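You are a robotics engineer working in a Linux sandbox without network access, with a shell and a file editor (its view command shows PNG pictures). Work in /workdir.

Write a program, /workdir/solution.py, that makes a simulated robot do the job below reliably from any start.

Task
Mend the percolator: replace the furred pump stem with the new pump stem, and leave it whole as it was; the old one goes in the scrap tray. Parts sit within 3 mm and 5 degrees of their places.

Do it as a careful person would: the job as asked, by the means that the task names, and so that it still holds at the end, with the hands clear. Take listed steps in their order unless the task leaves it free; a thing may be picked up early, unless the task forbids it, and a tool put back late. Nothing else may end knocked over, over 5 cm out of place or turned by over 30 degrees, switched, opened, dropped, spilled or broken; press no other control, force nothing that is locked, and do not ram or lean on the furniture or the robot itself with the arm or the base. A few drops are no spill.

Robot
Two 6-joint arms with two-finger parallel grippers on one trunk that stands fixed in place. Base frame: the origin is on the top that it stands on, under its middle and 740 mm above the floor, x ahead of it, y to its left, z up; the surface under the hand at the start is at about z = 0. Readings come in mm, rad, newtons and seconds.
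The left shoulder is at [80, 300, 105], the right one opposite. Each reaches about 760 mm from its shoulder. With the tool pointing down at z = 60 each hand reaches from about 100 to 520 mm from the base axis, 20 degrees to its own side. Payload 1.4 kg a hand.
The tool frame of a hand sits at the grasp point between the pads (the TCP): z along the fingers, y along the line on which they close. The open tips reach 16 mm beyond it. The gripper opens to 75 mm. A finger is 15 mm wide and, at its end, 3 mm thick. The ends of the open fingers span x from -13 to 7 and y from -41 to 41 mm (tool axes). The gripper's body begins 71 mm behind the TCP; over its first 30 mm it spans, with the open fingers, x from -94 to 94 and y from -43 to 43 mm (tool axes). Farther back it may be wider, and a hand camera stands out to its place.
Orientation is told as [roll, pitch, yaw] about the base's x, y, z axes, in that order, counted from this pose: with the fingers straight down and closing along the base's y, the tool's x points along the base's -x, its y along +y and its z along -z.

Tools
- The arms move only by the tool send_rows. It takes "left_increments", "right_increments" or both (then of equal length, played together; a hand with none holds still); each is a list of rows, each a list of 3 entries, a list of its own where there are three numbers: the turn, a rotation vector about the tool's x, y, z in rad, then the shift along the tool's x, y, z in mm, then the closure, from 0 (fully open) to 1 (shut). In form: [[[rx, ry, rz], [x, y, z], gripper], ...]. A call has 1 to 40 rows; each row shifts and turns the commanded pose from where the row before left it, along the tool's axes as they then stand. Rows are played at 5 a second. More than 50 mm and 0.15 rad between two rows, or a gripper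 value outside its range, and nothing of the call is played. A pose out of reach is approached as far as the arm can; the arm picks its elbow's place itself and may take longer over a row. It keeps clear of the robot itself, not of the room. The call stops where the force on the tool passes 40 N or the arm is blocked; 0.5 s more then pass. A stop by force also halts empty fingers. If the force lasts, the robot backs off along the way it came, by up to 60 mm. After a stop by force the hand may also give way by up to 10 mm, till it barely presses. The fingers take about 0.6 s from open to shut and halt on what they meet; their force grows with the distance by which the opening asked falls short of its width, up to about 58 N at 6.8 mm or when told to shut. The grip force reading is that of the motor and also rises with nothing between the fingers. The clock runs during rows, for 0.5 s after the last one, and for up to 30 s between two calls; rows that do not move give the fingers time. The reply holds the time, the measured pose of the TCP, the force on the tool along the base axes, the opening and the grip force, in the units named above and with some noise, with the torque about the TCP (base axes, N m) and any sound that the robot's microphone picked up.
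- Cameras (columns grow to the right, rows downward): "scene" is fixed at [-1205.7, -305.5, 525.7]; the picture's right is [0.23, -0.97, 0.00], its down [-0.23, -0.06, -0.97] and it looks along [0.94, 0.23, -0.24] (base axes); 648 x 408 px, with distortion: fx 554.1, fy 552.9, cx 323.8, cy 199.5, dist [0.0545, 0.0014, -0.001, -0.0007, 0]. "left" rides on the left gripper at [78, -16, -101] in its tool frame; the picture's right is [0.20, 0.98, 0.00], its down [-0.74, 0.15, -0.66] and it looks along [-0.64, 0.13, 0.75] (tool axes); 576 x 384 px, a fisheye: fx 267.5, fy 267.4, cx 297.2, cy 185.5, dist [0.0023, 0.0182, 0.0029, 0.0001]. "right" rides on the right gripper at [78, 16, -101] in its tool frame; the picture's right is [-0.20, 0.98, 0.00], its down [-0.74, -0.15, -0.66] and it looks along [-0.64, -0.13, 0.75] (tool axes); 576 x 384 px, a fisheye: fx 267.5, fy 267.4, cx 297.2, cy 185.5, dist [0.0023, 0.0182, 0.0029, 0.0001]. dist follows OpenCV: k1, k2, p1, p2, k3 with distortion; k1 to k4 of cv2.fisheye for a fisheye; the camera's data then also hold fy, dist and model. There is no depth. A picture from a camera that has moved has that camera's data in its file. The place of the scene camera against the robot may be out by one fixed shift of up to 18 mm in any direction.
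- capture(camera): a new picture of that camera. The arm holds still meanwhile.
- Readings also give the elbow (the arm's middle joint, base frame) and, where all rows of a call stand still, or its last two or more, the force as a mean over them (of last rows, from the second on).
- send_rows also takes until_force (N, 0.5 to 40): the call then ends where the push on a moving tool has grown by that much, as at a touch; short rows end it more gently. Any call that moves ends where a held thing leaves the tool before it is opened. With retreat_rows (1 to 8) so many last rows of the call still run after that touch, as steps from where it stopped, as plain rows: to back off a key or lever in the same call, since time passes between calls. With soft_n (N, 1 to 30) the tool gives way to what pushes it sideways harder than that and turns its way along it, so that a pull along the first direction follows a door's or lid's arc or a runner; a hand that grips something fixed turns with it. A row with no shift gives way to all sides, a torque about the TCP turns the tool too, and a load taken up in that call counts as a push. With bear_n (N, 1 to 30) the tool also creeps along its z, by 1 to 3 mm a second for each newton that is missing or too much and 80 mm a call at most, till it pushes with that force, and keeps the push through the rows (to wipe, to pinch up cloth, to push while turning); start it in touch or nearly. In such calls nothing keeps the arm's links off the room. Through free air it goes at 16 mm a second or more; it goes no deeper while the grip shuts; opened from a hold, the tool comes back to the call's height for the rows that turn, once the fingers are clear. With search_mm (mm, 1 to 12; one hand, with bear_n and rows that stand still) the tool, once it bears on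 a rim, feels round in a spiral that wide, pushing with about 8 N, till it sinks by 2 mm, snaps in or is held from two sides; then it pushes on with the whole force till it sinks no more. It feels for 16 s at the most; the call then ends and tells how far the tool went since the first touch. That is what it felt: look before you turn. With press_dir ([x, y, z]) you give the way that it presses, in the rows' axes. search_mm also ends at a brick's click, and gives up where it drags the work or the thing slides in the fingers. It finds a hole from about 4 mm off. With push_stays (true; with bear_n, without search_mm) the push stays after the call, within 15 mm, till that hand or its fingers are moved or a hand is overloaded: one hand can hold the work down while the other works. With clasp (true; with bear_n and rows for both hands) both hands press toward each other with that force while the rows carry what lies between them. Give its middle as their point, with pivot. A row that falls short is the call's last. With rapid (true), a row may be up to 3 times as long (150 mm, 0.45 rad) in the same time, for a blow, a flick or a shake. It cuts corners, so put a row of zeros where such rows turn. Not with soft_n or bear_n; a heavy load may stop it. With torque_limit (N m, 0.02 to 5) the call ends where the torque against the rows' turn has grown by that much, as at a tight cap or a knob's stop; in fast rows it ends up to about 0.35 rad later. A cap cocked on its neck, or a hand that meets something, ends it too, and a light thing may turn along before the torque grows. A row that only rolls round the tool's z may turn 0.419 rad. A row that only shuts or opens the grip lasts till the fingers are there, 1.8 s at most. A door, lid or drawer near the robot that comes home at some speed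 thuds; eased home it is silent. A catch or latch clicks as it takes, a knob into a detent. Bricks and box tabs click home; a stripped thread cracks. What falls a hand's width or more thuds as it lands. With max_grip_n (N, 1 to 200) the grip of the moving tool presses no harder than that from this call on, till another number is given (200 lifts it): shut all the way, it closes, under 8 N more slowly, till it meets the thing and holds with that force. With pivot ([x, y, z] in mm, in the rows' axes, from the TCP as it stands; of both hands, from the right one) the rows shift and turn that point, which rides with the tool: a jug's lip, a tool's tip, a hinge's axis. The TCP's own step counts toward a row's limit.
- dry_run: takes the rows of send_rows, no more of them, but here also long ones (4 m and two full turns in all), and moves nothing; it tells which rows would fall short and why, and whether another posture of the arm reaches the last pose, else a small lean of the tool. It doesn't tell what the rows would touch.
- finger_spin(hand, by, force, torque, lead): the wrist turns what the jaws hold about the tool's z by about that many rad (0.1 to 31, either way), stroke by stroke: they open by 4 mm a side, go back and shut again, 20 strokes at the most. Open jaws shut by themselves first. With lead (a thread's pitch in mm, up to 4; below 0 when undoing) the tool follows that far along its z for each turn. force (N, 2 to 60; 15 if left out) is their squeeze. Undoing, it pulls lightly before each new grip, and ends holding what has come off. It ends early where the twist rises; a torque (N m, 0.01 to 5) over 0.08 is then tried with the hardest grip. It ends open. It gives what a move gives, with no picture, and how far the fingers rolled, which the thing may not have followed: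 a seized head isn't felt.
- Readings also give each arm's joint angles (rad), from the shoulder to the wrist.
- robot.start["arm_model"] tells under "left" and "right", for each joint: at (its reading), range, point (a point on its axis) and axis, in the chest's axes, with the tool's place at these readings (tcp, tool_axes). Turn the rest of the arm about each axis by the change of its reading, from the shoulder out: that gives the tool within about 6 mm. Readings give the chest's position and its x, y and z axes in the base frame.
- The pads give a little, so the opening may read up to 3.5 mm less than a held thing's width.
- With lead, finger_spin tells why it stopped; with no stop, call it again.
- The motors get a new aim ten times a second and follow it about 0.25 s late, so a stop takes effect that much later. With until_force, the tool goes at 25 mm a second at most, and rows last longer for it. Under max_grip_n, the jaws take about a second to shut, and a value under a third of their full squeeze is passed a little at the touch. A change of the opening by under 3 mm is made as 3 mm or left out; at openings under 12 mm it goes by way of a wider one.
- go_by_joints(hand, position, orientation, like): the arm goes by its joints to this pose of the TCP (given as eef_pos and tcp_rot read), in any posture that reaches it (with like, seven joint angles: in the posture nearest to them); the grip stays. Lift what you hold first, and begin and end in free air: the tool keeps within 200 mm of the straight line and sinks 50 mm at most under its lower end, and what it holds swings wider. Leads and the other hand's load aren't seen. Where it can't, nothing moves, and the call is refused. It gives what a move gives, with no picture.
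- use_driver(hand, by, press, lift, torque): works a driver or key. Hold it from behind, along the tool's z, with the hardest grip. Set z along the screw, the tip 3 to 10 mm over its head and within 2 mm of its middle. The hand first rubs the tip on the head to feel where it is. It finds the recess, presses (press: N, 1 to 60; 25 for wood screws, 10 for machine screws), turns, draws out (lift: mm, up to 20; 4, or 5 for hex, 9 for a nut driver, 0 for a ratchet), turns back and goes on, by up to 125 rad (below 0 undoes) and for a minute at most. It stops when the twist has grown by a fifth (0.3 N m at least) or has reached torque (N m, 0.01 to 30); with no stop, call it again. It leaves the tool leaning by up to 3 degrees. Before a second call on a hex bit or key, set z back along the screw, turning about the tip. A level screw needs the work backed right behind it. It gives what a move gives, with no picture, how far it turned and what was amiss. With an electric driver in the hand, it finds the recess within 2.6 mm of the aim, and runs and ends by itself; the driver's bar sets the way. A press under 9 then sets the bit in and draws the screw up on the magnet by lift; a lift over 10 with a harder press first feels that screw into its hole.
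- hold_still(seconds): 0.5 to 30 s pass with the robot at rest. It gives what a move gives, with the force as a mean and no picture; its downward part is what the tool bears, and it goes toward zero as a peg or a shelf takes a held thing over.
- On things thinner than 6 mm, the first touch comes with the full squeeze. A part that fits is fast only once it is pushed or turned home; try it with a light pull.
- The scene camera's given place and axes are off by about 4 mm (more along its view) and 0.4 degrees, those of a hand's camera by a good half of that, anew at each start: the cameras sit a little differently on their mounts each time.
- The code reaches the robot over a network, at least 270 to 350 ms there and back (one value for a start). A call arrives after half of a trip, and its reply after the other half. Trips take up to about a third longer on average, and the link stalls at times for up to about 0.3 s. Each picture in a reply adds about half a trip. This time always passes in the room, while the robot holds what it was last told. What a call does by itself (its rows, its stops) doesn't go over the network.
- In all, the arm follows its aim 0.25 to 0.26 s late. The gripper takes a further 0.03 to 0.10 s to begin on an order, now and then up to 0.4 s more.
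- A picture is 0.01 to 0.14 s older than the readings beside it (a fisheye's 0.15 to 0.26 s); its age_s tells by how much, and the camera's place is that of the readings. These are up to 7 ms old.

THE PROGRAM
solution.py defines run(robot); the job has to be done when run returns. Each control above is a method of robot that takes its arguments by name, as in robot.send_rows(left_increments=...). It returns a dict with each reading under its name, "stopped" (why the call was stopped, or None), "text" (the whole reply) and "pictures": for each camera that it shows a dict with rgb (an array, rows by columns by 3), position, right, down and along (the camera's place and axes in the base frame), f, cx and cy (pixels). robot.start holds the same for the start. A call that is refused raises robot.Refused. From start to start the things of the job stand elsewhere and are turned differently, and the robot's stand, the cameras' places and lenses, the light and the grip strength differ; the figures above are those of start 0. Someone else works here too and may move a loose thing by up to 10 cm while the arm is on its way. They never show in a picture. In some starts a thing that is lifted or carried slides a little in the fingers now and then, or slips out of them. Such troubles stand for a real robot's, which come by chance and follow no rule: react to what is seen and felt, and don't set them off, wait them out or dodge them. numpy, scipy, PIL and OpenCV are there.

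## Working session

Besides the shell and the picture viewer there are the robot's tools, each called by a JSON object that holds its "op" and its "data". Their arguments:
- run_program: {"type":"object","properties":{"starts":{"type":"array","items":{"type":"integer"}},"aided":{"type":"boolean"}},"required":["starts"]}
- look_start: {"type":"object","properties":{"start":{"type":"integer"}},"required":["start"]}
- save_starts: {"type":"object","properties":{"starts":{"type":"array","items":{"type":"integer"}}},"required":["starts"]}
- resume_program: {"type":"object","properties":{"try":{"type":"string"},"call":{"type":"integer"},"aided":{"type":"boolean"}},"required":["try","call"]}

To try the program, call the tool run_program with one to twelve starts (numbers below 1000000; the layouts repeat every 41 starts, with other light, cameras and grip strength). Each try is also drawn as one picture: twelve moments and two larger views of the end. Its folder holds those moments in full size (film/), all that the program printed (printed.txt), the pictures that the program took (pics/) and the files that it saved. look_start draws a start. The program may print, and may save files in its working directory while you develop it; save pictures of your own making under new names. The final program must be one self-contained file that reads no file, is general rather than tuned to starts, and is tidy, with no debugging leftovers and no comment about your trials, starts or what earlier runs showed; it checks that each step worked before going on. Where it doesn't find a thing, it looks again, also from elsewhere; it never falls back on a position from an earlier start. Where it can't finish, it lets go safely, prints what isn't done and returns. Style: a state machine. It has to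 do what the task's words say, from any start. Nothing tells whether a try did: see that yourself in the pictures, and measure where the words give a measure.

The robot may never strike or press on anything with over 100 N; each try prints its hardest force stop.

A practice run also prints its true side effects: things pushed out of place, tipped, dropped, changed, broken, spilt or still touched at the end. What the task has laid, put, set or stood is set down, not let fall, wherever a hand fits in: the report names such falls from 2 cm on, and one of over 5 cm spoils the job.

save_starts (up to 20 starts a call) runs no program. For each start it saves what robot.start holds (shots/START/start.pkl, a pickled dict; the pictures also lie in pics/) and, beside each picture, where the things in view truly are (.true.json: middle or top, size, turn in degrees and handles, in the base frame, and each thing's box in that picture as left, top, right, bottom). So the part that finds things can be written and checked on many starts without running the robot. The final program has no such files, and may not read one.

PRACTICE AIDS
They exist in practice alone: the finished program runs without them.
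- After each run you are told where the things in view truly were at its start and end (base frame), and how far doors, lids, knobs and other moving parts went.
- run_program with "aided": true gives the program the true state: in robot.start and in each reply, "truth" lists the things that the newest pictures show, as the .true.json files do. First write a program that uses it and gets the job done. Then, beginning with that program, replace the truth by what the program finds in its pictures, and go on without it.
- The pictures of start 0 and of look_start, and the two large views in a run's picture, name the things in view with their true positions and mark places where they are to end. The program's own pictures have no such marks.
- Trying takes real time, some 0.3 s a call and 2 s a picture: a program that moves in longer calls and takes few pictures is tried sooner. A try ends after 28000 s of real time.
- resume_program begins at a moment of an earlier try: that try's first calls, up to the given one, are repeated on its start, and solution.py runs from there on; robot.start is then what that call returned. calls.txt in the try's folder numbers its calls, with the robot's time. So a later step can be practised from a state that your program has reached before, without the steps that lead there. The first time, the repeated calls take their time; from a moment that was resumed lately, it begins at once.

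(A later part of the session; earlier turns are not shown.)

```bash
cd /workdir && cat src/60_job.py
```

```text
WORK_AREA = (np.array([230.0, 0.0, 0.0]), 420.0)  # middle and reach
FAR_DROP = 1.8  # mm by which things look lower from afar than from near by
SIDE_LEAD = -1.1  # mm inward of its host's axis at which a held part is aimed
NUDGES = [(0, 0), (-2.2, 0), (2.2, 0), (-4.4, 0), (4.4, 0), (0, 2.2), (0, -2.2), (0, 0)]  # mm outward, sideways


class Job:
    """The state machine: each state is a method that returns the next state."""

    MOST_TROUBLES = 14

    def __init__(self, robot):
        self.robot = robot
        self.arms = [Arm(robot, side) for side in ("left", "right")]
        self.bench = Bench(self.arms)
        self.planner = Planner(self.bench)
        self.pictures, self.clutter = [], {}
        self.move = None
        self.grip = None  # the held part's pose in the tool frame
        self.holder = None  # the arm that is at the pot's handle
        self.target = None  # where the held part's base is to end
        self.threaded = np.zeros(3)  # how the spring's stem looked from the hand that took the spring off it
        self.correction = np.zeros(3)
        self.nudges = 0
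        self.lid_failures = 0
        self.troubles = 0

    def run(self, state):
        while state is not None:
            try:
                state = state()
            except (Trouble, self.robot.Refused) as trouble:
                print(f"{state.__name__}: {trouble}")
                self.troubles += 1
                if isinstance(trouble, Slipped) and self.grip is not None:
                    self.lose_part()
                if state == self.give_up:
                    break
                state = self.recover if self.troubles <= self.MOST_TROUBLES + 3 else self.give_up
        undone = self.bench.undone()
        print("Not done: " + "; ".join(undone) if undone else "The percolator is mended.")

    # Moving about

    def carries(self, arm):
        return self.grip is not None and arm is self.move.arm

    def space(self, arm, other_pose=None):
        """The room for an arm and what it holds."""
        if self.grip is not None:
            self.move.part.place = self.move.arm.pose * self.grip
        if not self.carries(arm):
            return self.bench.space(arm, max(arm.width, 75 * (1 - arm.closure)), other_pose=other_pose)
        part = self.move.part
        held = self.grip.to_world(surface_points(part.shape.outline, 12.0))
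        return self.bench.space(arm, arm.width, gone=self.bench.with_riders(part), held=held, other_pose=other_pose)

    def travel(self, arm, goal):
        """Takes an arm, and what it holds, to goal on a clear way."""
        route = self.space(arm).route(arm.aim, goal, self.bench.pot.pose.p if self.carries(arm) else None)
        if route is None:
            raise Hemmed(f"the {arm.side} arm has no clear way")
        arm.move(*route, step=30)
        if length(arm.pose.p - goal.p) > 15:
            arm.aim = arm.pose
            raise Trouble(f"the {arm.side} arm didn't get through")
        arm.lag = arm.lag + 0.5 * (arm.aim.p - arm.pose.p)

    def park(self, arm):
        if arm is not self.holder and length(arm.aim.p - arm.rest.p) > 20:
            self.travel(arm, arm.rest)

    def holding_at(self, base):
        return self.move.holding(self.grip, base)

    def footing(self):
        return self.move.part.footing(self.move.arm.pose * self.grip)

    def hover(self):
        """How far over its grasp the hand is clear of the part's stack."""
        part = self.move.part
        return max(self.bench.top(part.root) + 12 - part.pose.p[2] - part.floor, 30)

    def clearance(self):
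        """How far over its seat the held part is clear of its host's stack."""
        move = self.move
        return self.bench.top(move.host.root) - move.end[2] + 14

    def shortfall(self):
        """How far over its seat the held part is."""
        return (self.move.arm.pose * self.grip).p[2] - self.target[2]

    def let_go_of_pot(self):
        arm, self.holder = self.holder, None
        arm.grip(HANDLE_OPENING)
        arm.move(self.move.brace.shifted(-45 * self.move.brace.R[:, 2]), step=12)
        self.park(arm)

    # Looking

    def look(self, arm):
        picture = arm.look()
        if self.grip is not None:
            self.move.part.place = self.move.arm.pose * self.grip
        return picture

    def views(self, arm, point, pitch, sought=()):
        """Pictures of the parts sought at a point from one place after another, by this arm and then by the other."""
        for looker in (arm, self.bench.other(arm)):
            if looker is self.holder:
                continue
            self.park(self.bench.other(looker))
            if not self.carries(looker):
                looker.closure = 0.0
            held = self.bench.with_riders(self.move.part) if self.carries(looker) else []
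            used = []
            for pose in view_poses(self.space(looker), point, pitch, self.bench.screens([*sought, *held])):
                if len(used) < 3 and all(length(pose.p - place) > 70 for place in used):
                    used.append(pose.p)
                    try:
                        self.travel(looker, pose)
                    except Hemmed:
                        continue
                    yield self.look(looker)

    def look_across(self, arm, pose, sideways):
        """Two pictures from either side of a pose and a little behind it; they tell how far off a thing is."""
        level = unit(np.cross(pose.R[:, 1], UP))
        space, pictures = self.space(arm), []
        for side in np.array([-1, 1]) * (1 if np.cross(level, pose.p - arm.aim.p)[2] > 0 else -1):
            choices = [pose.shifted(side * share * sideways * np.cross(UP, level) - back * level)
                       for share in (1, 0.7, 0.4, 0) for back in (35, 15, -5)]
            ease = np.minimum(space.ease([[choice] for choice in choices]), 8)
            self.travel(arm, choices[np.argmax(ease)])
            pictures.append(self.look(arm))
        return pictures

    def mark_of(self, part):
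        """What shows best where a part is: the lid on a closed pot, else the lowest part of its stack."""
        bench = self.bench
        return bench.lid if part.root is bench.pot and bench.lid.host is bench.pot else part.root

    def follow(self, part, pictures, reach=130):
        """Seeks a part's stack round its last place and notes where it is. Tells whether it was found."""
        bench, root, mark = self.bench, part.root, self.mark_of(part)
        if root.fallen or root is bench.spring:
            pose = bench.sight(root, root.shape.middle(root.place), reach, pictures[-1])
            if pose is not None and length(root.shape.middle(pose) - root.shape.middle(root.place)) > 8:
                root.place = pose
            return pose is not None
        rise = 0 if mark is root else mark.seat
        floor = TRAY_FLOOR * bench.in_tray(root)
        pose, share, _ = search_standing(mark.shape, [floor + rise], root.place.p, reach, pictures,
                                         bench.screens(bench.with_riders(root)), bench.taken(root), lean=0.02)
        moved = length(pose.p[:2] - root.place.p[:2]) > 15
        if share < FOUND + 0.1 * moved:
            return False
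        root.place = upright(pose.p - rise * UP)
        if moved and root is bench.pot:
            self.follow_handle(pictures, 60)
        return True

    def follow_handle(self, pictures, degrees):
        bench = self.bench
        found, dark = find_handle(bench.pot.place, pictures, bench.handle_bearing + np.radians(span(degrees, 1)))
        if dark > 0.5:
            bench.handle_bearing = found

    def find(self, arm, part):
        """Looks for a part's stack until a picture shows it. Returns that picture."""
        bench, mark, pictures = self.bench, self.mark_of(part), []
        point = mark.shape.middle(mark.pose) if mark.fallen else mark.pose.p + mark.shape.rings[0, 1] * UP
        for picture in self.views(arm, point, part.pitch, bench.with_riders(part.root)):
            if self.follow(part, [picture]):
                return picture
            pictures.append(picture)
        if part.root is bench.pot and pictures and self.follow(part, pictures, 300):
            return best_views(mark.shape, mark.pose, pictures, (), 1)[0]
        part.root.lost = part.root is not bench.pot
        raise Trouble(f"the {part.name} isn't to be seen")

    def seen_twice(self, part, picture):
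        """The pose in which this picture and one from elsewhere both show a lost part, or None."""
        pose = self.bench.sight(part, picture.camera.p, 450, picture)
        if pose is None:
            return None
        middle = part.shape.middle(pose)
        views = self.views(picture.arm, middle, 20, self.bench.with_riders(part))
        for other in itertools.islice((view for view in views if length(view.camera.p - picture.camera.p) > 50), 2):
            pose = self.bench.sight(part, middle, 30, other)
            if pose is not None:
                before, middle = middle, part.shape.middle(pose)
                if length(middle - before) < 12:
                    return pose
        return None

    def find_tray(self, arm):
        """Sees that the tray is in its place, or else where it is now. Tells whether it was in its place."""
        bench, pictures = self.bench, []
        for picture in self.views(arm, bench.tray.p, 30):
            if tray_shows(bench.tray, picture, bench.screens()):
                return True
            pictures.append(picture)
            pose, red = find_tray(bench.tray.p, 130, pictures, bench.screens())
            if len(pictures) > 1 and red > 0.8:
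                bench.tray = pose
                return False
        raise Trouble("the tray isn't to be seen")

    def measure(self, part, pictures):
        """Fits a part that is about where it was thought to be; a thin one gets its height from its host."""
        screens = self.bench.screens([part])
        lean = 0.02 if len(pictures) > 1 else 0.003
        if part.host is not None and part.shape.radius < 40:
            guess = self.measure(part.host, pictures) * upright(part.seat * UP)
            if part.shape is SPRING:
                return guess
            pose, share = fit_standing(part.shape, guess, pictures, screens, 20 if part.astray else 3, 0, lean)
            return pose if share > FOUND else guess
        if part.fallen or part.shape is SPRING:
            pose = self.bench.sight(part, part.shape.middle(part.place), 30, pictures[-1])
            if pose is None:
                raise Moved(f"the {part.name} isn't where it was")
            part.place = pose if len(pictures) == 1 else fit_spring(SPRING.middle(pose), pictures, screens)[0]
            return part.place
        pose, share = fit_standing(part.shape, part.pose, pictures, screens, lean=lean)
        if share < FOUND + 0.1:
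            self.follow(part, pictures, 30)
            pose, share = fit_standing(part.shape, part.pose, pictures, screens, lean=0.03)
        if share < FOUND:
            raise Moved(f"the {part.name} isn't where it was")
        if part.host is None:
            part.place = upright(pose.p)
        return pose

    def check_grip(self, picture):
        """Notes how the held part sits in the fingers."""
        arm, part = self.move.arm, self.move.part
        if arm.width < part.width - 4:
            raise Slipped(f"the {part.name} isn't in the hand")
        if part.shape is not SPRING:
            pose, share = fit_held(part.shape, picture.tool * self.grip, picture, picture.tool.to_world([0, 0, part.pad]))
            if share > FOUND:
                self.grip = picture.tool.inverse() * pose
        part.place = picture.tool * self.grip

    def off_stem(self, stem):
        """How far the held spring looks to be from a stem's collar, outward and sideways."""
        picture = self.look(self.move.arm)
        pose, _ = fit_standing(STEM, stem.pose, [picture], (), 10, 5, 0.03)
        apart = (picture.tool * self.grip).p - pose.to_world(self.move.part.seat * UP)
        return at_height(turn([0, 0, -bearing(picture.tool.R[:, 2])]) @ apart, 0)

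    def lose_part(self):
        """Notes where a part that slipped may have landed: back on its old host, on a new one or anywhere."""
        bench, move = self.bench, self.move
        part, base = move.part, self.footing()
        host, mouth = (bench.pot, 30) if part.shape is STEM else (move.host, 12)
        if part.host is None and host is not None and length((base - host.pose.p)[:2]) < mouth:
            part.host = host
        for rider in bench.with_riders(part):
            rider.place, rider.astray = upright(at_height(base, 0)), rider.host is not None
        self.grip, part.lost = None, part.host is None

    # States

    def survey(self):
        """Each arm looks round from above, which also shows how its joints differ from their readings."""
        for arm in self.arms:
            arm.move(Pose(at_height(arm.pose.p - [25, 0, 0], 165), pointing(0, 15)), arm.posed(*SURVEY_VIEWS[0]))
            pictures = []
            for _ in range(2):
                for view in SURVEY_VIEWS:
                    arm.move(arm.posed(*np.add(view, (8, 0, 15, 5, 0, 0) if len(pictures) >= len(SURVEY_VIEWS) else 0)), step=35)
                    pictures.append(arm.look())
                features = track_features(pictures)
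                arm.mount, error = calibrate(arm.chain, arm.read_mount, pictures, features)
                if error < SOUND_ERROR:
                    break
            for picture in pictures:
                arm.locate(picture)
            self.pictures += pictures
            self.clutter[arm] = feature_cloud(pictures, features) - arm.chain.shift
            arm.aim = arm.pose
            arm.move(*[arm.posed(angle, 220, 220, 22) for angle in (20, -10, -35)], arm.rest, step=35)
        return self.level

    def level(self):
        """Lets the arms agree with each other, and with the heights at which the lid and the new stem stand."""
        own = [[picture for picture in self.pictures if picture.arm is arm] for arm in self.arms]
        errors, screens = [], []
        for shape, z in ((LID, self.bench.lid.seat), (STEM, 0)):
            pose, share, _ = max((search_standing(shape, [z, z - 8, z + 8], *WORK_AREA, pictures, screens, screens)
                                  for pictures in own), key=lambda find: find[2])
            if share > FOUND:
                errors.append([sighting_error(shape, upright(at_height(pose.p, z)), pictures, screens) for pictures in own])
                screens = [(POT, upright(at_height(pose.p, 0)))]
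        apart = [left - right for left, right in errors if left is not None and right is not None]
        for i, arm in enumerate(self.arms):
            heights = [pair[i][2] for pair in errors if pair[i] is not None]
            arm.chain.shift = arm.chain.shift + at_height((i - 0.5) * np.mean(apart or [np.zeros(3)], axis=0),
                                                          -np.mean(heights or [0]) - FAR_DROP)
< truncated lines 303-336 >
...     arm.move(*[arm.posed(angle, 200, 215, 20) for angle in angles[::-1]], arm.rest, step=35)
        return self.level

    def choose(self):
        if self.troubles > self.MOST_TROUBLES:
            return self.finish
        if any(part.lost for part in self.bench.parts):
            return self.seek
        self.planner.least_ease = max(6 - self.troubles, 1)
        self.move = self.planner.next_move()
        if self.move is None:
            return self.finish
        self.troubles += self.move.rights
        return self.approach if self.move.brace is None else self.reach_handle

    def seek(self):
        """Looks over the table for a lost part, first where it is likeliest to be."""
        bench = self.bench
        part = next(part for part in bench.parts[::-1] if part.lost)
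        riders, centre = bench.with_riders(part), at_height((part.place or part.pose).p, 0)
        chart = Chart(centre, 450, 8.0)
        chance = bench.open_table(chart, part) * np.exp(-np.linalg.norm(chart.points - centre, axis=-1) / 110)
        for _ in range(14):
            point = chart.peaks(chance * spread_over(chance, np.hypot(*chart.stencil(70)) < 70), 1, 0)[0]
            chance[np.linalg.norm(chart.points - point, axis=-1) < 50] *= 0.3
            arm = min(self.arms, key=lambda arm: length(point - arm.base))
            for picture in itertools.islice(self.views(arm, point, 20, riders), 1):
                pose = self.seen_twice(part, picture)
                if pose is not None:
                    part.place, part.host, part.lost, part.astray = pose, None, False, False
                    return self.choose
                chance[ndimage.binary_erosion(in_view(chart.points, picture, bench.screens(riders)), iterations=2)
                       & (np.linalg.norm(chart.points - picture.camera.p, axis=-1) < 450)] *= 0.1
        self.troubles += 4
        part.lost = part.host is None
        raise Trouble(f"the {part.name} isn't to be found")

    def reach_handle(self):
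        """The other hand goes to the pot's handle, since the lid is a push fit."""
        bench, move = self.bench, self.move
        arm, before = bench.other(move.arm), bench.pot.place.p
        picture = self.find(arm, bench.lid)
        if length(bench.pot.place.p - before) > 15:
            return self.choose
        self.follow_handle([picture], 16)
        move.brace = self.planner.handle_grasp(arm, move.grasp(bench.lid.pose))
        self.park(move.arm)
        arm.closure = 1 - HANDLE_OPENING / 75
        self.travel(arm, move.brace.shifted(-45 * move.brace.R[:, 2]))
        shifts = span(20, 1)[:, None] * move.brace.R[:, 1]
        weights, dark = darkest(bench.bar_middles(HANDLE[5:10]) + shifts[:, None], [arm.look()], bench.pot.place)
        if dark > 0.5:
            move.brace = move.brace.shifted(weights @ shifts)
        arm.settle(move.brace.shifted(-45 * move.brace.R[:, 2]), 1.5)
        self.holder = arm
        return self.take_handle

    def take_handle(self):
        bench, move, arm = self.bench, self.move, self.holder
        before = bench.pot.place.p
        self.find(move.arm, bench.lid)
        if length(bench.pot.place.p - before) > 18:
            raise Moved("the pot isn't where it was")
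        if arm.feel(move.brace, 6, 8) > 10:
            raise Trouble("the hand met something at the handle")
        arm.settle(arm.aim, 1.5)
        arm.grip(0, 30)
        if not 10 < arm.width < 26:
            raise Trouble("the hand missed the handle")
        return self.grasp

    def approach(self):
        """Sees that the part is still in its place."""
        part = self.move.part
        before = part.pose.p
        self.find(self.move.arm, part)
        if length(part.pose.p - before) > 25 or part.fallen != self.move.fallen:
            return self.choose
        return self.pinch if isinstance(self.move, Flip) else self.grasp

    def grasp(self):
        move = self.move
        arm, part = move.arm, move.part
        self.park(self.bench.other(arm))
        arm.closure = 0.0
        if move.rights:
            arm.grip(part.opening)
        over = move.grasp(part.pose).shifted(self.hover() * UP)
        if part.shape is SPRING and not move.rights:
            pictures = self.look_across(arm, over.shifted(10 * UP), 50)
        else:
            self.travel(arm, over)
            pictures = [arm.look()]
        try:
            pose = self.measure(part, pictures)
        except Moved:
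            part.missed()
            raise
        if part.fallen != move.fallen:
            raise Moved(f"the {part.name} isn't as it looked")
        grasp = move.grasp(pose)
        arm.closure = 1 - part.opening / 75
        arm.settle(grasp.shifted(self.hover() * UP), 1.5)
        if arm.feel(grasp, 5, 6) > 3:
            raise Trouble(f"the hand met something at the {part.name}")
        arm.settle(arm.aim, 0.8)
        arm.grip(0, part.force)
        if not -3 < arm.width - part.width < 3 + 6 * part.fallen:
            part.missed()
            raise Trouble(f"the fingers closed to {arm.width:.0f} mm on the {part.name}")
        self.grip = arm.pose.inverse() * (pose if part.fallen else upright(pose.p))
        self.grip.p[1] = 0
        if part.shape is SPRING:
            self.threaded = np.zeros(3) if part.host is None else self.off_stem(part.host)
        return self.lift

    def lift(self):
        bench, arm, part = self.bench, self.move.arm, self.move.part
        start, rise = arm.aim, self.planner.lift(part, part.pose.p, part.host)
        if arm.feel(start.shifted(rise * UP), 25 if part is bench.lid else 8, 6) > 5:
            arm.feel(start, 5, 4)
            self.grip = None
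            raise Trouble(f"the {part.name} doesn't come off")
        part.host, part.astray = None, False
        self.check_grip(arm.look())
        if self.holder is not None:
            self.let_go_of_pot()
        self.nudges, self.correction = 0, np.zeros(3)
        return self.set_down if self.move.host is None else self.align

    def set_down(self):
        bench, move = self.bench, self.move
        arm = move.arm
        if move.spot[2] > 0 and not self.find_tray(arm):
            move.spot = at_height(bench.tray.p, TRAY_FLOOR)
        self.park(bench.other(arm))
        self.travel(arm, self.holding_at(move.spot + 45 * UP))
        self.check_grip(arm.look())
        arm.move(self.holding_at(move.spot + 16 * UP), step=12)
        short = arm.feel(self.holding_at(move.spot - 22 * UP), 4, 3, slack=30)
        if short >= 30:
            self.check_grip(arm.look())
        if not short or self.footing()[2] > move.spot[2] + 10:
            bench.block(move.spot)
            raise Trouble(f"the {move.part.name} didn't meet the table")
        return self.release

    def pinch(self):
        """Takes a flat part that lies on its back by its rim, and lifts it."""
        move = self.move
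        arm, part = move.arm, move.part
        self.park(self.bench.other(arm))
        arm.closure = 1 - move.opening / 75
        self.travel(arm, move.grasp(part.pose, -30).shifted(20 * UP))
        before = part.pose
        pose = self.measure(part, [arm.look()])
        if pose.angle_to(before) > 0.3:
            raise Moved(f"the {part.name} isn't as it looked")
        arm.settle(move.grasp(pose, -20), 1.0)
        for depth in (-5, move.DEPTH):
            if arm.feel(move.grasp(pose, depth), 5, 4) > 5:
                raise Trouble(f"the hand met something at the {part.name}")
        arm.grip(0, 25)
        arm.move(arm.aim.shifted(90 * UP), step=5)
        if arm.width < 1:
            part.missed()
            raise Trouble(f"the fingers missed the rim of the {part.name}")
        self.grip = move.grip
        return self.turn_over

    def turn_over(self):
        """Stands the pinched part on its far edge, base down, and lets the near edge down on one finger."""
        move = self.move
        arm, part = move.arm, move.part
        self.travel(arm, self.holding_at(move.spot + 35 * UP))
        arm.feel(self.holding_at(move.spot - 6 * UP), 4, 4)
        self.grip, part.place = None, upright(move.spot)
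        arm.grip(move.opening)
        for pose in move.leaving():
            arm.feel(pose, 5, 4)
        return self.check

    def align(self):
        """Holds the part over its host, and measures both in the same pictures."""
        bench, move = self.bench, self.move
        arm, part, host = move.arm, move.part, move.host
        top = bench.top(host.root)
        self.park(bench.other(arm))
        over = self.holding_at(at_height(host.pose.p, top + (15 if part.shape is STEM else 27)))
        pictures = self.look_across(arm, over, part.shape.radius + 43)
        self.check_grip(pictures[-1])
        try:
            pose = self.measure(host, pictures)
        except Moved:
            return self.find_host
        if host.shape is STEM:
            self.target = pose.to_world(STEM.height * UP) + (part.seat - STEM.height) * UP
        else:
            self.target = at_height(pose.to_world(POT.height * UP), pose.p[2] + part.seat)
        return self.seat

    def find_host(self):
        """The host has been moved: looks for it, and plans the rest of the move anew."""
        move = self.move
        self.troubles += 1
        if self.troubles > self.MOST_TROUBLES:
            raise Trouble(f"the {move.host.name} can't be made out")
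        self.find(self.bench.other(move.arm), move.host)
        self.move = self.planner.again(move)
        return self.set_down if self.move.host is None else self.align

    def seat(self):
        """Lowers the part by feel."""
        bench, move = self.bench, self.move
        arm, part = move.arm, move.part
        nudge = np.add(NUDGES[self.nudges], (part.lead, SIDE_LEAD)) * [1, arm.inward]
        target = self.target + self.correction + turn([0, 0, arm.outward(self.target) + move.give_swing]) @ [*nudge, 0]
        clear = self.clearance()
        entry = 12 if part.shape is STEM else clear - 9
        arm.settle(self.holding_at(target + clear * UP), 1.0, step=10)
        arm.heard = ""
        if not arm.feel(self.holding_at(target + entry * UP), 5, 8 if part.shape is STEM else 4):
            arm.settle(arm.aim, 0.5)
            arm.feel(self.holding_at(target - 8 * UP), 3, 2, slack=12)
        if 5.5 <= self.shortfall() < 22:
            self.check_grip(arm.look())
        short = self.shortfall()
        if part is bench.lid and (short < 7 or "snap" in arm.heard):
            return self.press_lid
        if part is bench.spring and short < SPRING.height:
            miss = self.off_stem(move.host) - self.threaded
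            if length(miss) < 7:
                return self.release
            self.correction = self.correction - 5 * turn([0, 0, bearing(arm.aim.R[:, 2])]) @ unit(miss)
        elif -6.5 < short < 5.5:
            return self.release
        return self.back_off

    def back_off(self):
        """Lifts a part that is blocked, for another try."""
        arm = self.move.arm
        self.nudges += 1
        arm.move(arm.aim.shifted((self.clearance() - self.shortfall()) * UP), step=6)
        if self.nudges == len(NUDGES):
            raise Trouble(f"the {self.move.part.name} doesn't go on")
        return self.align

    def press_lid(self):
        """Pushes the lid till it is heard to snap home.

        A lid that cocks leans the way it has to go. If a level one fails twice, the stem under it is seated anew.
        """
        arm, lid = self.move.arm, self.bench.lid
        touch = arm.pose
        for force in (22, 31):
            if "snap" not in arm.heard:
                arm.feel(touch.shifted(-0.8 * force * UP), force, 2, slack=30)
            arm.move(arm.pose.shifted(1.5 * UP), step=8)
            if "snap" in arm.heard:
                return self.release
            self.check_grip(arm.look())
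            if lean_of(lid.place.R[:, 2]) > 2.5:
                self.correction = self.correction + 3 * unit(at_height(lid.place.R[:, 2], 0))
                return self.back_off
        self.troubles += 2
        self.lid_failures += 1
        lid.astray = True
        self.bench.new.astray = self.lid_failures % 2 == 0
        return self.release

    def release(self):
        move = self.move
        arm, part = move.arm, move.part
        part.place, part.host = arm.pose * self.grip, move.host
        if not part.fallen:
            part.place = upright(self.footing())
        self.grip = None
        arm.grip(part.opening)
        if part.shape is SPRING and part.host is not None:
            arm.grip(0, part.force)
            if arm.width < part.width - 3:
                part.astray = part.lost = True
            arm.grip(part.opening)
        arm.move(arm.aim.shifted(max(self.bench.top(part.root) + 29 - arm.aim.p[2], 30) * UP), step=10)
        return self.check

    def check(self):
        """Sees that the part is where it was put."""
        arm, part = self.move.arm, self.move.part
        picture = self.find(arm, part)
        if part.host is not None and part.shape is not SPRING:
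            pose, share = fit_standing(part.shape, part.pose, [picture], self.bench.screens([part]), 4, 4, 0.05)
            if share < 0.3 or length(pose.p - part.pose.p) > 8:
                part.astray = True
                raise Trouble(f"the {part.name} isn't in its seat")
        return self.choose

    def recover(self):
        """Gets the hands clear; a part that is still held is put aside."""
        move = self.move
        if move is None:
            return self.choose if self.bench.tray else self.locate
        arm = move.arm
        self.planner.snags.append(move.grasp(move.part.pose) if self.grip is None else self.holding_at(move.end))
        if self.grip is None and arm.closure > 1 - move.opening / 75:
            arm.grip(move.opening)
        if self.holder is not None:
            self.let_go_of_pot()
        if arm.aim.p[2] < 170:
            arm.feel(Pose(at_height(arm.aim.p, 175), arm.aim.R), 10, 10)
        if self.grip is None:
            return self.choose
        if not move.rights:
            self.move = self.planner.aside(move.part, [arm], [arm], move)
        return self.turn_over if isinstance(move, Flip) else self.set_down

    def give_up(self):
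        """Lowers what is held till it rests, lets go and lifts the hands."""
        for arm in self.arms:
            if self.carries(arm):
                arm.feel(arm.pose.shifted(-(self.footing()[2] + 10) * UP), 4, 5)
            if self.carries(arm) or arm is self.holder:
                arm.grip(arm.width + 24)
            if arm.pose.p[2] < 170:
                arm.feel(Pose(at_height(arm.pose.p, 175), arm.aim.R), 10, 10)
        return None

    def finish(self):
        for arm in self.arms:
            self.park(arm)
        return None


def run(robot):
    job = Job(robot)
    job.run(job.survey)
```

```bash
cd /workdir && sed -n 300,340p src/60_job.py; cat src/50_bench.py
```

```text
            heights = [pair[i][2] for pair in errors if pair[i] is not None]
            arm.chain.shift = arm.chain.shift + at_height((i - 0.5) * np.mean(apart or [np.zeros(3)], axis=0),
                                                          -np.mean(heights or [0]) - FAR_DROP)
            arm.aim = arm.pose
            for picture in own[i]:
                arm.locate(picture)
        return self.locate

    def locate(self):
        """Finds the pot, the new stem and the tray in the pictures so far."""
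        bench, pictures = self.bench, self.pictures
        pose, share, _ = search_standing(LID, [bench.lid.seat], *WORK_AREA, pictures)
        if share < FOUND:
            return self.look_round
        bench.pot.place = upright(at_height(pose.p, 0))
        bench.handle_bearing, dark = find_handle(bench.pot.place, pictures, np.radians(np.arange(0, 360, 2)))
        screens = bench.screens([bench.new])
        pose, share, _ = search_standing(STEM, [0], *WORK_AREA, pictures, screens, [(POT, bench.pot.place)])
        tray, red = find_tray(*WORK_AREA, pictures, screens)
        if share < FOUND or dark < 0.4 or red < 0.7:
            return self.look_round
        bench.new.place, bench.tray = upright(at_height(pose.p, 0)), tray
        bench.map_table(pictures, np.concatenate([cloud + arm.chain.shift for arm, cloud in self.clutter.items()]))
        return self.choose

    def look_round(self):
        """Takes more pictures, from other places than before."""
        self.troubles += 4
        if self.troubles > self.MOST_TROUBLES:
            raise Trouble("the pot, the new stem or the tray isn't to be seen")
        self.pictures = self.pictures if self.troubles <= 4 else []
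        for arm in self.arms:
            angles = np.arange(-25, 90, 25) + self.troubles
            for angle in angles:
                arm.move(arm.posed(angle, 160 + 4 * self.troubles, 200, 12 + self.troubles / 2), step=35)
                self.pictures.append(arm.look())
            arm.move(*[arm.posed(angle, 200, 215, 20) for angle in angles[::-1]], arm.rest, step=35)
        return self.level

    def choose(self):
        if self.troubles > self.MOST_TROUBLES:
class Part:
    """A thing of the job, how the fingers take it, and where it was last seen.

    width: the fingers' opening on it; floor: how high over its base their tips come;
    pad: how far beyond the TCP its axis crosses the fingers; seat: how high over its host's base it belongs;
    lead: how far outward of its host's axis it is aimed; waist: how far from its base a long part is taken when it lies;
    rim, slope: how thick a flat part's rim is, and by how many degrees its top rises from there.
    """

    def __init__(self, name, shape, width=0.0, floor=0.0, pad=0.0, force=0.0, pitch=30.0, seat=0.0, lead=0.0,
                 waist=0.0, rim=0.0, slope=0.0):
        self.name, self.shape, self.seat, self.lead = name, shape, seat, lead
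        self.width, self.floor, self.pad, self.force, self.pitch = width, floor, pad, force, pitch
        self.waist, self.rim, self.slope = waist, rim, slope
        self.opening = width + 24
        self.sides = 12 if shape is SPRING else 2  # from how many the hand can come when it lies
        self.surface = surface_points(shape.outline)
        self.host = None
        self.place = None
        self.shifted = False  # it was moved only to have it handier
        self.astray = False  # it may not be quite in its seat or place
        self.lost = False

    @property
    def pose(self):
        return self.place if self.host is None else self.host.pose * upright(self.seat * UP)

    @property
    def fallen(self):
        return self.host is None and 45 < lean_of(self.place.R[:, 2]) <= (135 if self.shape is SPRING else 180)

    @property
    def hosts(self):
        return [] if self.host is None else [self.host, *self.host.hosts]

    @property
    def root(self):
        return [self, *self.hosts][-1]

    def missed(self):
        """Notes that it wasn't met in its place; after the second time it counts as lost."""
        self.lost, self.astray = self.astray, True

    def footing(self, pose):
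        """The point under its base that is as low as its lowest."""
        return at_height(pose.p, pose.to_world(self.surface)[:, 2].min())

    def grasp(self, base, yaw, pitch):
        """The tool's pose on this part where it stands at base."""
        axes = pointing(yaw, pitch)
        lowest = min((axes @ corner)[2] for corner in ([6, 0, 16], [-4, 0, 16]))
        return Pose(base - at_height(axes @ [-1, 0, self.pad], lowest - self.floor), axes)


class Bench:
    """What is known of the things on the table, and the room between them."""

    def __init__(self, arms):
        self.arms = arms
        self.pot = Part("pot", POT)
        self.lid = Part("lid", LID, width=28.8, floor=24, pad=7, force=40, pitch=25, seat=119, lead=0.5, rim=7, slope=18)
        self.spreader = Part("spreader plate", SPREADER, width=19.8, floor=3.5, pad=6, force=25, seat=111, lead=0.8,
                             rim=1, slope=4)
        self.basket = Part("basket", BASKET, width=12.6, floor=22, pad=8, force=30, seat=71, lead=1.6)
        self.spring = Part("spring", SPRING, width=13.0, floor=2.5, pad=11, force=15, pitch=35, seat=55, lead=2.8, waist=8)
        self.old, self.new = (Part(name, STEM, width=6.0, floor=106, pad=4, force=35, seat=4, lead=1.6, waist=85)
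                              for name in ("furred stem", "new stem"))
        self.parts = [self.pot, self.lid, self.spreader, self.basket, self.spring, self.old, self.new]
        self.lid.host = self.old.host = self.pot
        self.spreader.host = self.basket.host = self.spring.host = self.old
        self.assembly = [(self.spring, self.new), (self.new, self.pot), (self.basket, self.new),
                         (self.spreader, self.new), (self.lid, self.pot)]
        self.handle_bearing = 0.0
        self.tray = None
        self.fixtures = np.concatenate([surface_points(POLE, 10.0)] + [
            box_points(upright(arm.base - [20, 0, 0]), BASE_PLATE) for arm in arms])
        self.chart = Chart([200, 0], 750, 8.0)
        self.free_radius = None

    def other(self, arm):
        return self.arms[self.arms[0] is arm]

    def with_riders(self, part):
        return [other for other in self.parts if other is part or part in other.hosts]

    def known(self, without=()):
        return [part for part in self.parts if part not in without and part.root.place is not None]

    def screens(self, without=()):
        return [(part.shape, part.pose) for part in self.known(without)]

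    def top(self, part, without=()):
        """The height of a part with all that sits on it."""
        return max(rider.pose.p[2] + rider.shape.height for rider in self.with_riders(part) if rider not in without)

    def in_tray(self, part):
        return part.host is None and np.all(np.abs(self.tray.to_local(part.pose.p)[:2]) < np.array(TRAY_SIZE[:2]) / 2 - 25)

    def waiting(self):
        """The parts that have yet to go into their seats, each with its host."""
        return [(part, host) for part, host in self.assembly if part.host is not host or part.astray]

    def undone(self):
        lines = [f"the {part.name} isn't seated on the {host.name}" for part, host in self.waiting()]
        return lines + ["the furred stem isn't in the scrap tray"] * (not self.in_tray(self.old))

    def bar_middles(self, line):
        """Points along the middle of the pot's handle or spout."""
        return self.pot.pose.p + line[:, :1] * heading(self.handle_bearing) + line[:, 1:] * UP

    def bar_points(self, line):
        return (self.bar_middles(line)[:, None] + 7.5 * np.vstack([np.eye(3), -np.eye(3)])).reshape(-1, 3)

    def points(self, parts, handle=True):
        clouds = [np.zeros((0, 3))] + [part.pose.to_world(part.surface) for part in parts]
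        if self.pot in parts:
            clouds += [self.bar_points(SPOUT)] + [self.bar_points(HANDLE)] * handle
        return np.concatenate(clouds)

    def obstacles(self, without=(), handle=True):
        clouds = [self.fixtures, self.points(self.known(without), handle)]
        return np.concatenate(clouds + ([box_points(self.tray, TRAY_SIZE)] if self.tray else []))

    def space(self, arm, width=75.0, near=(), gone=(), held=None, other_pose=None):
        """The room for an arm, whose fingers may touch the parts near; the parts gone are out of the way."""
        other = self.other(arm)
        near = [part for part in near if part not in gone]
        return Space(arm, width, other, other_pose or other.aim, self.obstacles([*near, *gone]), self.points(near), held)

    def map_table(self, pictures, cloud):
        """Notes where the table is bare. Where it isn't, all is taken to be as tall as the feature points near by."""
        bare = bare_table(self.chart, pictures, self.screens())
        bare |= ~ndimage.binary_opening(~bare, np.ones((3, 3)))
        self.free_radius = ndimage.distance_transform_edt(bare) * self.chart.cell
        known = self.obstacles()
        cloud = cloud[(cloud[:, 2] > 12) & (cloud[:, 2] < 300) & (cKDTree(known).query(cloud)[0] > 25)]
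        cells = self.chart.points[::2, ::2][~bare[::2, ::2]]
        clouds = [self.fixtures, cloud]
        for cell in cells[cKDTree(known[:, :2]).query(cells[:, :2])[0] > 35]:
            apart = np.linalg.norm(cloud[:, :2] - cell[:2], axis=1)
            if np.sum(apart < 130) >= 4:
                top = np.percentile(cloud[apart < 220, 2], 95) + 45
                clouds.append(cell + np.arange(top, 0, -22)[:, None] * UP)
        self.fixtures = np.concatenate(clouds)

    def free_spots(self, part, arm):
        """Places on the table in easy reach of the arm, where the part is in the way of nothing."""
        spots = np.array([arm.spot(angle, radius, 0) for angle in range(-60, 91, 8) for radius in (275, 310, 345, 380)])
        room = self.free_radius[self.chart.cell_of(spots)] - 10
        lanes = [other.pose.p + back * unit(arm.base - other.pose.p)
                 for other in self.known([part]) if other.host is None for back in range(0, 171, 10)]
        room = np.minimum(room, cKDTree(np.array(lanes)[:, :2]).query(spots[:, :2])[0] - 35)
        room = np.minimum(room, cKDTree(self.obstacles(self.with_riders(part))[:, :2]).query(spots[:, :2])[0] - 15)
        for other in self.known([part]):
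            if other.fallen:
                room = np.minimum(room, np.linalg.norm(spots - other.pose.p, axis=1) - 170)
        return spots[room > part.shape.radius + 20]

    def open_table(self, chart, part):
        """Which cells of a chart are bare table, save for this part."""
        gaps = cKDTree(self.obstacles(self.with_riders(part))[:, :2]).query(chart.points[..., :2], distance_upper_bound=9)[0]
        return (self.free_radius[self.chart.cell_of(chart.points)] > 0) & (gaps > 8)

    def taken(self, part):
        """Shapes and poses of the other things that stand on the table."""
        return [(other.shape, other.pose) for other in self.known([part]) if other.host is None and other.pose.p[2] < 15]

    def sight(self, part, centre, reach, picture):
        """The pose in which a picture shows a part standing or lying on the table near centre, or None."""
        screens, finds = self.screens(self.with_riders(part)), []
        if part.shape is not SPRING:
            finds.append(search_standing(part.shape, [0], centre, reach, [picture], screens, self.taken(part), 0.02)[:2])
        chart = Chart(centre, reach + 80, 3.0)
        free = self.open_table(chart, part) & (np.linalg.norm(chart.points - at_height(centre, 0), axis=-1) < reach)
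        screens += [(BEAD, upright(middle)) for middle in self.bar_middles(np.vstack([HANDLE, SPOUT]))]
        if part.waist:
            finds.append((search_spring if part.shape is SPRING else search_toppled)(chart, free, picture, screens))
        elif part.rim:
            finds.append(search_overturned(part.shape, chart, free, picture, screens))
        finds = [(share * len(visible_edges(part.shape, pose, picture, screens)[0]), pose)
                 for pose, share in finds if share > FOUND + 0.05]
        return max(finds, key=lambda find: find[0], default=(0, None))[1]

    def block(self, spot):
        """Notes that something unseen is in the way at a spot on the table."""
        self.fixtures = np.concatenate([self.fixtures, surface_points([(20, 0), (20, 20)], 10.0) + spot])


def view_poses(space, point, near_pitch, screens):
    """Poses above all things from which the camera of the space's arm shows the point, the best first."""
    arm, poses, costs = space.arm, [], []
    for pitch, z, swing, ahead in itertools.product(range(0, 61, 10), (185, 215, 245), (0, -30, 30, -60, 60), (18, 11, 25)):
        yaw = arm.outward(point) + np.radians(swing)
        eye = pointing(yaw, pitch) @ arm.mount.p
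        rise = z + eye[2] - point[2]
        if z > point[2] + 50:
            away = rise * np.tan(np.radians(pitch + ahead))
            poses.append(Pose(at_height(point - away * heading(yaw) - eye, z), pointing(yaw, pitch)))
            costs.append(0.04 * np.hypot(away, rise) + 0.1 * abs(swing) + 0.1 * abs(pitch - near_pitch)
                         + 1.5 * abs(ahead - 18) + 0.3 * max(point[2] + 75 - z, 0))
    ease = space.ease([[pose] for pose in poses])
    around = point + 25 * np.array([heading(angle) for angle in np.arange(6) * np.pi / 3])
    screened = []
    for i in np.argsort(costs - ease):
        eye = (poses[i] * arm.mount).p
        if ease[i] > 8:
            hidden = max([shape.hides(at.to_local(around), at.to_local(eye)).sum() for shape, at in screens], default=0)
            if hidden < 2:
                yield poses[i]
            else:
                screened.append((hidden, len(screened), poses[i]))
    yield from (pose for _, _, pose in sorted(screened))
```

```bash
cd /workdir && cat src/45_search.py src/26_parts.py
```

```text
class Chart:
    """A square grid on the table."""

    def __init__(self, centre, reach, cell):
        self.cell = cell
        x, y = np.meshgrid(centre[0] + span(reach, cell), centre[1] + span(reach, cell), indexing="ij")
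        self.points = np.stack([x, y, 0 * x], axis=-1)

    def cell_of(self, points):
        """The indices of the cells under the points."""
        cells = np.round((points - self.points[0, 0])[..., :2] / self.cell).astype(int)
        return tuple(np.moveaxis(np.clip(cells, 0, len(self.points) - 1), -1, 0))

    def stencil(self, reach):
        """Offsets of the cells round a cell."""
        return np.meshgrid(span(reach, self.cell), span(reach, self.cell), indexing="ij")

    def peaks(self, score, count, apart):
        """The places with the highest scores, at least so many mm apart."""
        score, places = score.copy(), []
        for _ in range(count):
            places.append(self.points[np.unravel_index(np.argmax(score), score.shape)])
            score[np.linalg.norm(self.points - places[-1], axis=-1) < apart] = -np.inf
        return places


def spread_over(values, stencil):
    """For each cell, the sum of the values round it, weighted by the stencil."""
    return cv2.filter2D(values.astype(np.float32), -1, stencil.astype(np.float32), borderType=cv2.BORDER_CONSTANT)


def ring_evidence(chart, picture, screens, radius, z):
    """For each cell, how much of a level ring round it shows as an edge, and how much is in view."""
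    pixels = picture.project(chart.points + z * UP)
    xx, xy, yy, _ = np.moveaxis(sample(picture.slopes, pixels), -1, 0)
    u, v = np.gradient(pixels, axis=(0, 1))

    def product(a, b):
        return (a[..., 0] * b[..., 0] * xx + a[..., 1] * b[..., 1] * yy
                + (a[..., 0] * b[..., 1] + a[..., 1] * b[..., 0]) * xy)

    uu, uv, vv = product(u, u), product(u, v), product(v, v)
    sharpness = np.abs(u[..., 0] * v[..., 1] - u[..., 1] * v[..., 0]) / chart.cell ** 2
    usable = in_view(chart.points + z * UP, picture, screens) * np.minimum(sharpness / 0.25, 1)
    strength = np.sqrt(xx + yy)
    weight = usable * strength / (strength + 4) / (uu + vv + 1e-6)
    x, y = chart.stencil(radius + 5)
    ring = np.exp(-0.5 * ((np.hypot(x, y) - radius) / 1.5) ** 2)
    ring, angle = ring / ring.sum(), 2 * np.arctan2(y, x)
    edge = spread_over(weight * (uu - vv), ring * np.cos(angle)) + spread_over(weight * 2 * uv, ring * np.sin(angle))
    return cv2.dilate(edge, np.ones((3, 3), np.uint8)), spread_over(usable, ring)


def best_views(shape, pose, pictures, screens, count):
    """The pictures that show most of a shape's edges, and from nearest."""
    worth = np.array([len(visible_edges(shape, pose, picture, screens)[0]) ** 2 / length(picture.camera.p - pose.p)
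                      for picture in pictures])
    return [pictures[i] for i in np.argsort(-worth)[:count] if worth[i] > 0.4 * worth.max()]


def search_standing(shape, heights, centre, reach, pictures, screens=(), taken=(), lean=0.003):
    """Seeks a shape that stands at one of the heights within reach of centre, clear of the (shape, pose) taken.

    Returns its pose, the share of its edges that the pictures show, and a worth by which finds compare.
    """
    def free(points):
        gaps = [np.linalg.norm(points[..., :2] - pose.p[:2], axis=-1) - other.radius for other, pose in taken]
        return np.min([np.inf + points[..., 0], *gaps], axis=0) > shape.radius - 15

    chart = Chart(centre, reach, 2.0)
    radius, height = shape.rings[0]
    found = [(upright(at_height(centre, heights[0])), 0.0, 0.0)]
    for z in heights:
        edge, seen = np.sum([ring_evidence(chart, picture, screens, radius, z + height) for picture in pictures], axis=0)
        for place in [centre, *chart.peaks(np.where(free(chart.points), edge / (seen + 0.5), -1), 6, 12)]:
            guess = upright(at_height(place, z))
            views = best_views(shape, guess, pictures, screens, 3)
            fits = [fit_standing(shape, guess, [picture], screens, height=2.6, lean=lean) for picture in views]
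            if fits and free(fits[0][0].p):
                share = np.mean([share for _, share in fits])
                worth = np.mean([likeness(shape, [pose], [picture], screens)[0] for (pose, _), picture in zip(fits, views)])
                found.append((upright(np.median([pose.p for pose, _ in fits], axis=0)), share, share * worth))
    return max(found, key=lambda fit: fit[2])


def like_table(hues, table_hue):
    return np.linalg.norm(hues - table_hue, axis=-1) < max(0.1, 0.55 * length(table_hue))


def detail_over(chart, z, free, picture, screens):
    """For each cell, how much detail shows at height z over it, how unlike the table it looks, and if it is in view."""
    points = chart.points + z * UP
    pixels = picture.project(points)
    xx, _, yy, _ = np.moveaxis(sample(picture.slopes, pixels), -1, 0)
    shown = ndimage.binary_erosion(in_view(points, picture, screens), iterations=3)
    hues = sample(picture.hues, pixels)
    odd = ~like_table(hues, np.median(hues[shown & free], axis=0) if np.any(shown & free) else np.zeros(2))
    detail = shown * (xx + yy) / (xx + yy + 25)
    return detail, np.maximum(detail, shown * odd), shown


def search_spring(chart, free, picture, screens):
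    """Seeks the spring on the free cells, as a speck on the table. Returns its pose and how sure that is."""
    detail, odd, shown = detail_over(chart, SPRING.radius, free, picture, screens)
    off = np.hypot(*chart.stencil(32))
    within, around = off < 10, np.abs(off - 25) < 7
    score = free * (spread_over(detail, within) / within.sum()
                    - 1.5 * spread_over(odd + 0.1 * ~shown, around) / around.sum())
    fits = []
    for place in chart.peaks(score, 3, 20):
        pose, share = fit_spring(place, [picture], screens)
        fits.append((pose, (share + 0.25) * min(score[chart.cell_of(place)] / 0.5, 1)))
    return max(fits, key=lambda fit: fit[1] * likeness(SPRING, [fit[0]], [picture], screens)[0])


def search_toppled(chart, free, picture, screens):
    """Seeks a stem that lies on the free cells, as a streak on the table. Returns its pose and how sure that is."""
    rod = STEM.lying(np.zeros(3), 0).to_world(np.arange(30, 131, 20)[:, None] * UP)
    layers = [ndimage.gaussian_filter(np.dstack(detail_over(chart, z, free, picture, screens)[:2]), (1, 1, 0))
              for z in rod[:, 2]]
    yaws, scores = np.radians(np.arange(0, 360, 3)), []
    for yaw in yaws:
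        contrasts = []
        for layer, along in zip(layers, rod[:, 0]):
            steps = np.array([[along, side, 0] for side in (0, 15, -15)]) @ turn([0, 0, yaw]).T / chart.cell
            on, left, right = (np.roll(layer, -step[:2], (0, 1)) for step in np.round(steps).astype(int))
            contrasts.append(on[..., 0] - np.maximum(left, right)[..., 1])
        scores.append(free * np.mean(contrasts, axis=0))
    scores, fits = np.array(scores), []
    for _ in range(4):
        i, *cell = best = np.unravel_index(np.argmax(scores), scores.shape)
        place = chart.points[tuple(cell)]
        pose, share = fit_lying(STEM, STEM.lying(place, yaws[i]), [picture], screens)
        fits.append((pose, share * min(scores[best] / 0.35, 1)))
        scores[(np.abs(wrap(yaws - yaws[i])) < 0.3)[:, None, None] & (np.linalg.norm(chart.points - place, axis=-1) < 30)] = -1
    return max(fits, key=lambda fit: fit[1])


def search_overturned(shape, chart, free, picture, screens):
    """Seeks a flat shape that lies on its back, as a blot on the free cells. Returns its pose and how sure that is."""
    table = ndimage.binary_dilation(free, iterations=30)
    _, odd, _ = detail_over(chart, shape.lying(np.zeros(3), 0).p[2], table, picture, screens)
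    off = np.hypot(*chart.stencil(shape.radius + 40))
    within, around = off < 0.8 * shape.radius, np.abs(off - shape.radius - 25) < 12
    score = free * (spread_over(odd, within) / within.sum() - 0.5 * spread_over(odd, around) / around.sum())
    fits = [(upright(np.zeros(3)), 0.0)]
    for place in chart.peaks(score, 2, 50):
        if score[chart.cell_of(place)] > 0.3:
            fits.append(fit_overturned(shape, place, [picture], screens))
    return max(fits, key=lambda fit: fit[1])


def sighting_error(shape, pose, pictures, screens):
    """How far from pose the pictures show a shape, or None where they don't show it well."""
    views = [picture for picture in best_views(shape, pose, pictures, screens, 5) if length(picture.camera.p - pose.p) < 450]
    fits = [fit_standing(shape, pose, [picture], screens, across=13, height=12) for picture in views]
    errors = [fit.p - pose.p for fit, share in fits if share > 0.62]
    return np.median(errors, axis=0) if errors else None


def darkest(points, pictures, pot_pose):
    """Weights that pick out the rows of points which lie on the pot's dark handle, and how dark the best row looks."""
    total, count = np.zeros((2, len(points)))
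    for picture in pictures:
        shown = in_view(points, picture, [(POT, pot_pose)])
        dark = np.clip((90 - sample(picture.tones, picture.project(points)).max(axis=-1)) / 25, 0, 1)
        total, count = total + np.sum(dark * shown, axis=1), count + shown.sum(axis=1)
    score = total / (count + points.shape[1] / 2) + 1e-9
    near = np.linalg.norm(points - points[np.argmax(score)], axis=2).max(axis=1) < 24
    weights = score * near * (score > 0.8 * score.max())
    return weights / weights.sum(), score.max()


def find_handle(pot_pose, pictures, angles):
    """The one of these bearings at which the pot's handle stands out, and how dark it is there."""
    directions = np.array([heading(angle) for angle in angles])
    weights, dark = darkest(pot_pose.p + HANDLE[:, :1] * directions[:, None] + HANDLE[:, 1:] * UP, pictures, pot_pose)
    return bearing(weights @ directions), dark


def looks_red(points, picture):
    return sample(picture.hues, picture.project(points))[..., 0] > 0.55


def tray_shows(pose, picture, screens):
    """Whether the picture shows the middle of the tray's floor at this pose."""
    points = box_points(pose, (TRAY_SIZE[0] - 60, TRAY_SIZE[1] - 30, TRAY_FLOOR), 5.0)
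    shown = in_view(points, picture, screens)
    return shown.mean() > 0.5 and looks_red(points[shown], picture).mean() > 0.85


def find_tray(centre, reach, pictures, screens):
    """The pose of the red tray, and the share of it that looks red."""
    chart = Chart(centre, reach + TRAY_SIZE[0] / 2, 4.0)
    red, seen = np.zeros((2,) + chart.points.shape[:2])
    for picture in pictures:
        points = chart.points + TRAY_SIZE[2] / 2 * UP
        weight = in_view(points, picture, screens) * (400 / np.linalg.norm(points - picture.camera.p, axis=-1)) ** 3
        red, seen = red + weight * looks_red(points, picture), seen + weight
    votes = (2 * red - seen) / (seen + 0.02)
    x, y = chart.stencil(0.7 * TRAY_SIZE[0])
    found = []
    for angle in np.radians(np.arange(0, 180, 4)):
        along, across = x * np.cos(angle) + y * np.sin(angle), y * np.cos(angle) - x * np.sin(angle)
        outside = np.maximum(np.abs(along) - TRAY_SIZE[0] / 2, np.abs(across) - TRAY_SIZE[1] / 2)
        inside = outside < 0
        score = spread_over(votes, (inside - 1.0 * (outside < 25) * ~inside) / inside.sum())
        best = np.unravel_index(np.argmax(score), score.shape)
        found.append((score[best], Pose(chart.points[best], turn([0, 0, angle])), inside / inside.sum(), best))
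    _, pose, inside, best = max(found, key=lambda fit: fit[0])
    return pose, float(spread_over(votes > 0, inside)[best])


def bare_table(chart, pictures, screens):
    """Which cells show the bare table, or lie under one of the screens."""
    points = chart.points.reshape(-1, 3)
    hues, weights = [], []
    for picture in pictures:
        hues.append(sample(picture.hues, picture.project(points)))
        weights.append(in_view(points, picture, screens) * (400 / np.linalg.norm(points - picture.camera.p, axis=1)) ** 2)
    hues, weights = np.array(hues), np.array(weights)
    plain = np.zeros(weights.shape, bool)
    for arm in {picture.arm for picture in pictures}:
        own = np.array([picture.arm is arm for picture in pictures])
        plain[own] = like_table(hues[own], np.median(hues[own][weights[own] > 1], axis=0))
    bare = np.sum(plain * weights, axis=0) > 0.35 * weights.sum(axis=0) + 0.02
    for shape, pose in screens:
        bare |= np.linalg.norm(points - at_height(pose.p, 0), axis=1) < shape.radius + 12
    return bare.reshape(chart.points.shape[:2])


def feature_cloud(pictures, features):
    """Places of the features that are seen from well apart and lie in clusters."""
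    view, track, rays = features
    origins = np.array([picture.camera.p for picture in pictures])[view]
    rays = (np.array([picture.camera.R for picture in pictures])[view] @ rays[:, :, None])[:, :, 0]
    points = triangulate(origins, rays, track)
    views = np.bincount(track)
    error = np.bincount(track, np.linalg.norm(unit(points[track] - origins) - rays, axis=1)) / views
    mean_ray = np.stack([np.bincount(track, rays[:, i]) / views for i in range(3)], axis=1)
    points = points[(error < 0.005) & (np.linalg.norm(mean_ray, axis=1) < np.cos(0.06))]
    return points[cKDTree(points).query_ball_point(points, 45, return_length=True) >= 3]
POT = Shape(outline=[(0, 0), (57, 0), (52.3, 124), (49.2, 124), (53, 4), (0, 4)], rings=[(52.4, 122.4), (49.2, 124)])
LID = Shape(outline=[(0, 0), (49, 0), (49, 6), (53.7, 6), (53.7, 7), (35, 15), (14, 20), (14.5, 40), (11, 46), (0, 47)],
            rings=[(53.7, 7), (11.1, 45.3)], sides=[(14.3, 22, 14.5, 38)], under=[(53.7, 6.3), (44.7, 0)], rests=(138, 180))
SPREADER = Shape(outline=[(0, 0), (43.2, 0), (43.2, 1), (10.2, 6), (10.2, 14.2), (0, 14.2)],
                 rings=[(43.2, 1), (10.1, 14), (3.9, 14)], sides=[(10.1, 8, 10.1, 13.5)], under=[(43.2, 0), (3.9, 0)], rests=(180,))
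BASKET = Shape(outline=[(0, 0), (43.1, 0), (43.1, 38.2), (42.1, 39.2), (40.3, 39.2), (40.3, 2.7), (6.8, 2.7),
                        (6.8, 38.7), (0, 39)],
               rings=[(43.1, 38.4), (40.1, 39), (6.9, 38.7), (3.8, 39), (43.1, 1), (40.1, 2.7)],
               sides=[(6.8, 8, 6.8, 37), (43.1, 4, 43.1, 36)])
STEM = Shape(outline=[(0, 0), (30, 0), (30, 2.5), (18, 9), (3.5, 13), (3.5, 53), (8, 53), (8, 55), (3.5, 55),
                      (3.5, 136.3), (0, 136.3)],
             rings=[(30.1, 2.5), (8, 53.7), (3.2, 136.3)], sides=[(3.5, 15, 3.5, 50), (3.5, 73, 3.5, 134)], rests=(101.2,))
SPRING = Shape(outline=[(0, 0), (6.8, 0), (6.8, 16), (0, 16)],
               rings=[(6.5, 15.5), (6.5, 0.5)], sides=[(7, 1, 7, 15)], rests=(90,))

# Middle lines of the pot's handle and spout (mm from its axis towards the handle, height).
HANDLE = np.array([(66, 112), (76, 112), (87, 112), (94, 107), (98, 101), (98, 90), (97, 80), (96, 70), (96, 59),
                   (95, 48), (91, 42), (85, 37), (76, 35), (67, 34)], float)
SPOUT = np.linspace((-58, 65), (-87, 118), 8)
BEAD = Shape(outline=[(0, -8), (8, -8), (8, 8), (0, 8)], rings=[])  # a short piece of either
TRAY_SIZE = (200.0, 110.0, 28.0)
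TRAY_FLOOR = 4.0
HANDLE_OPENING = 44.0
```

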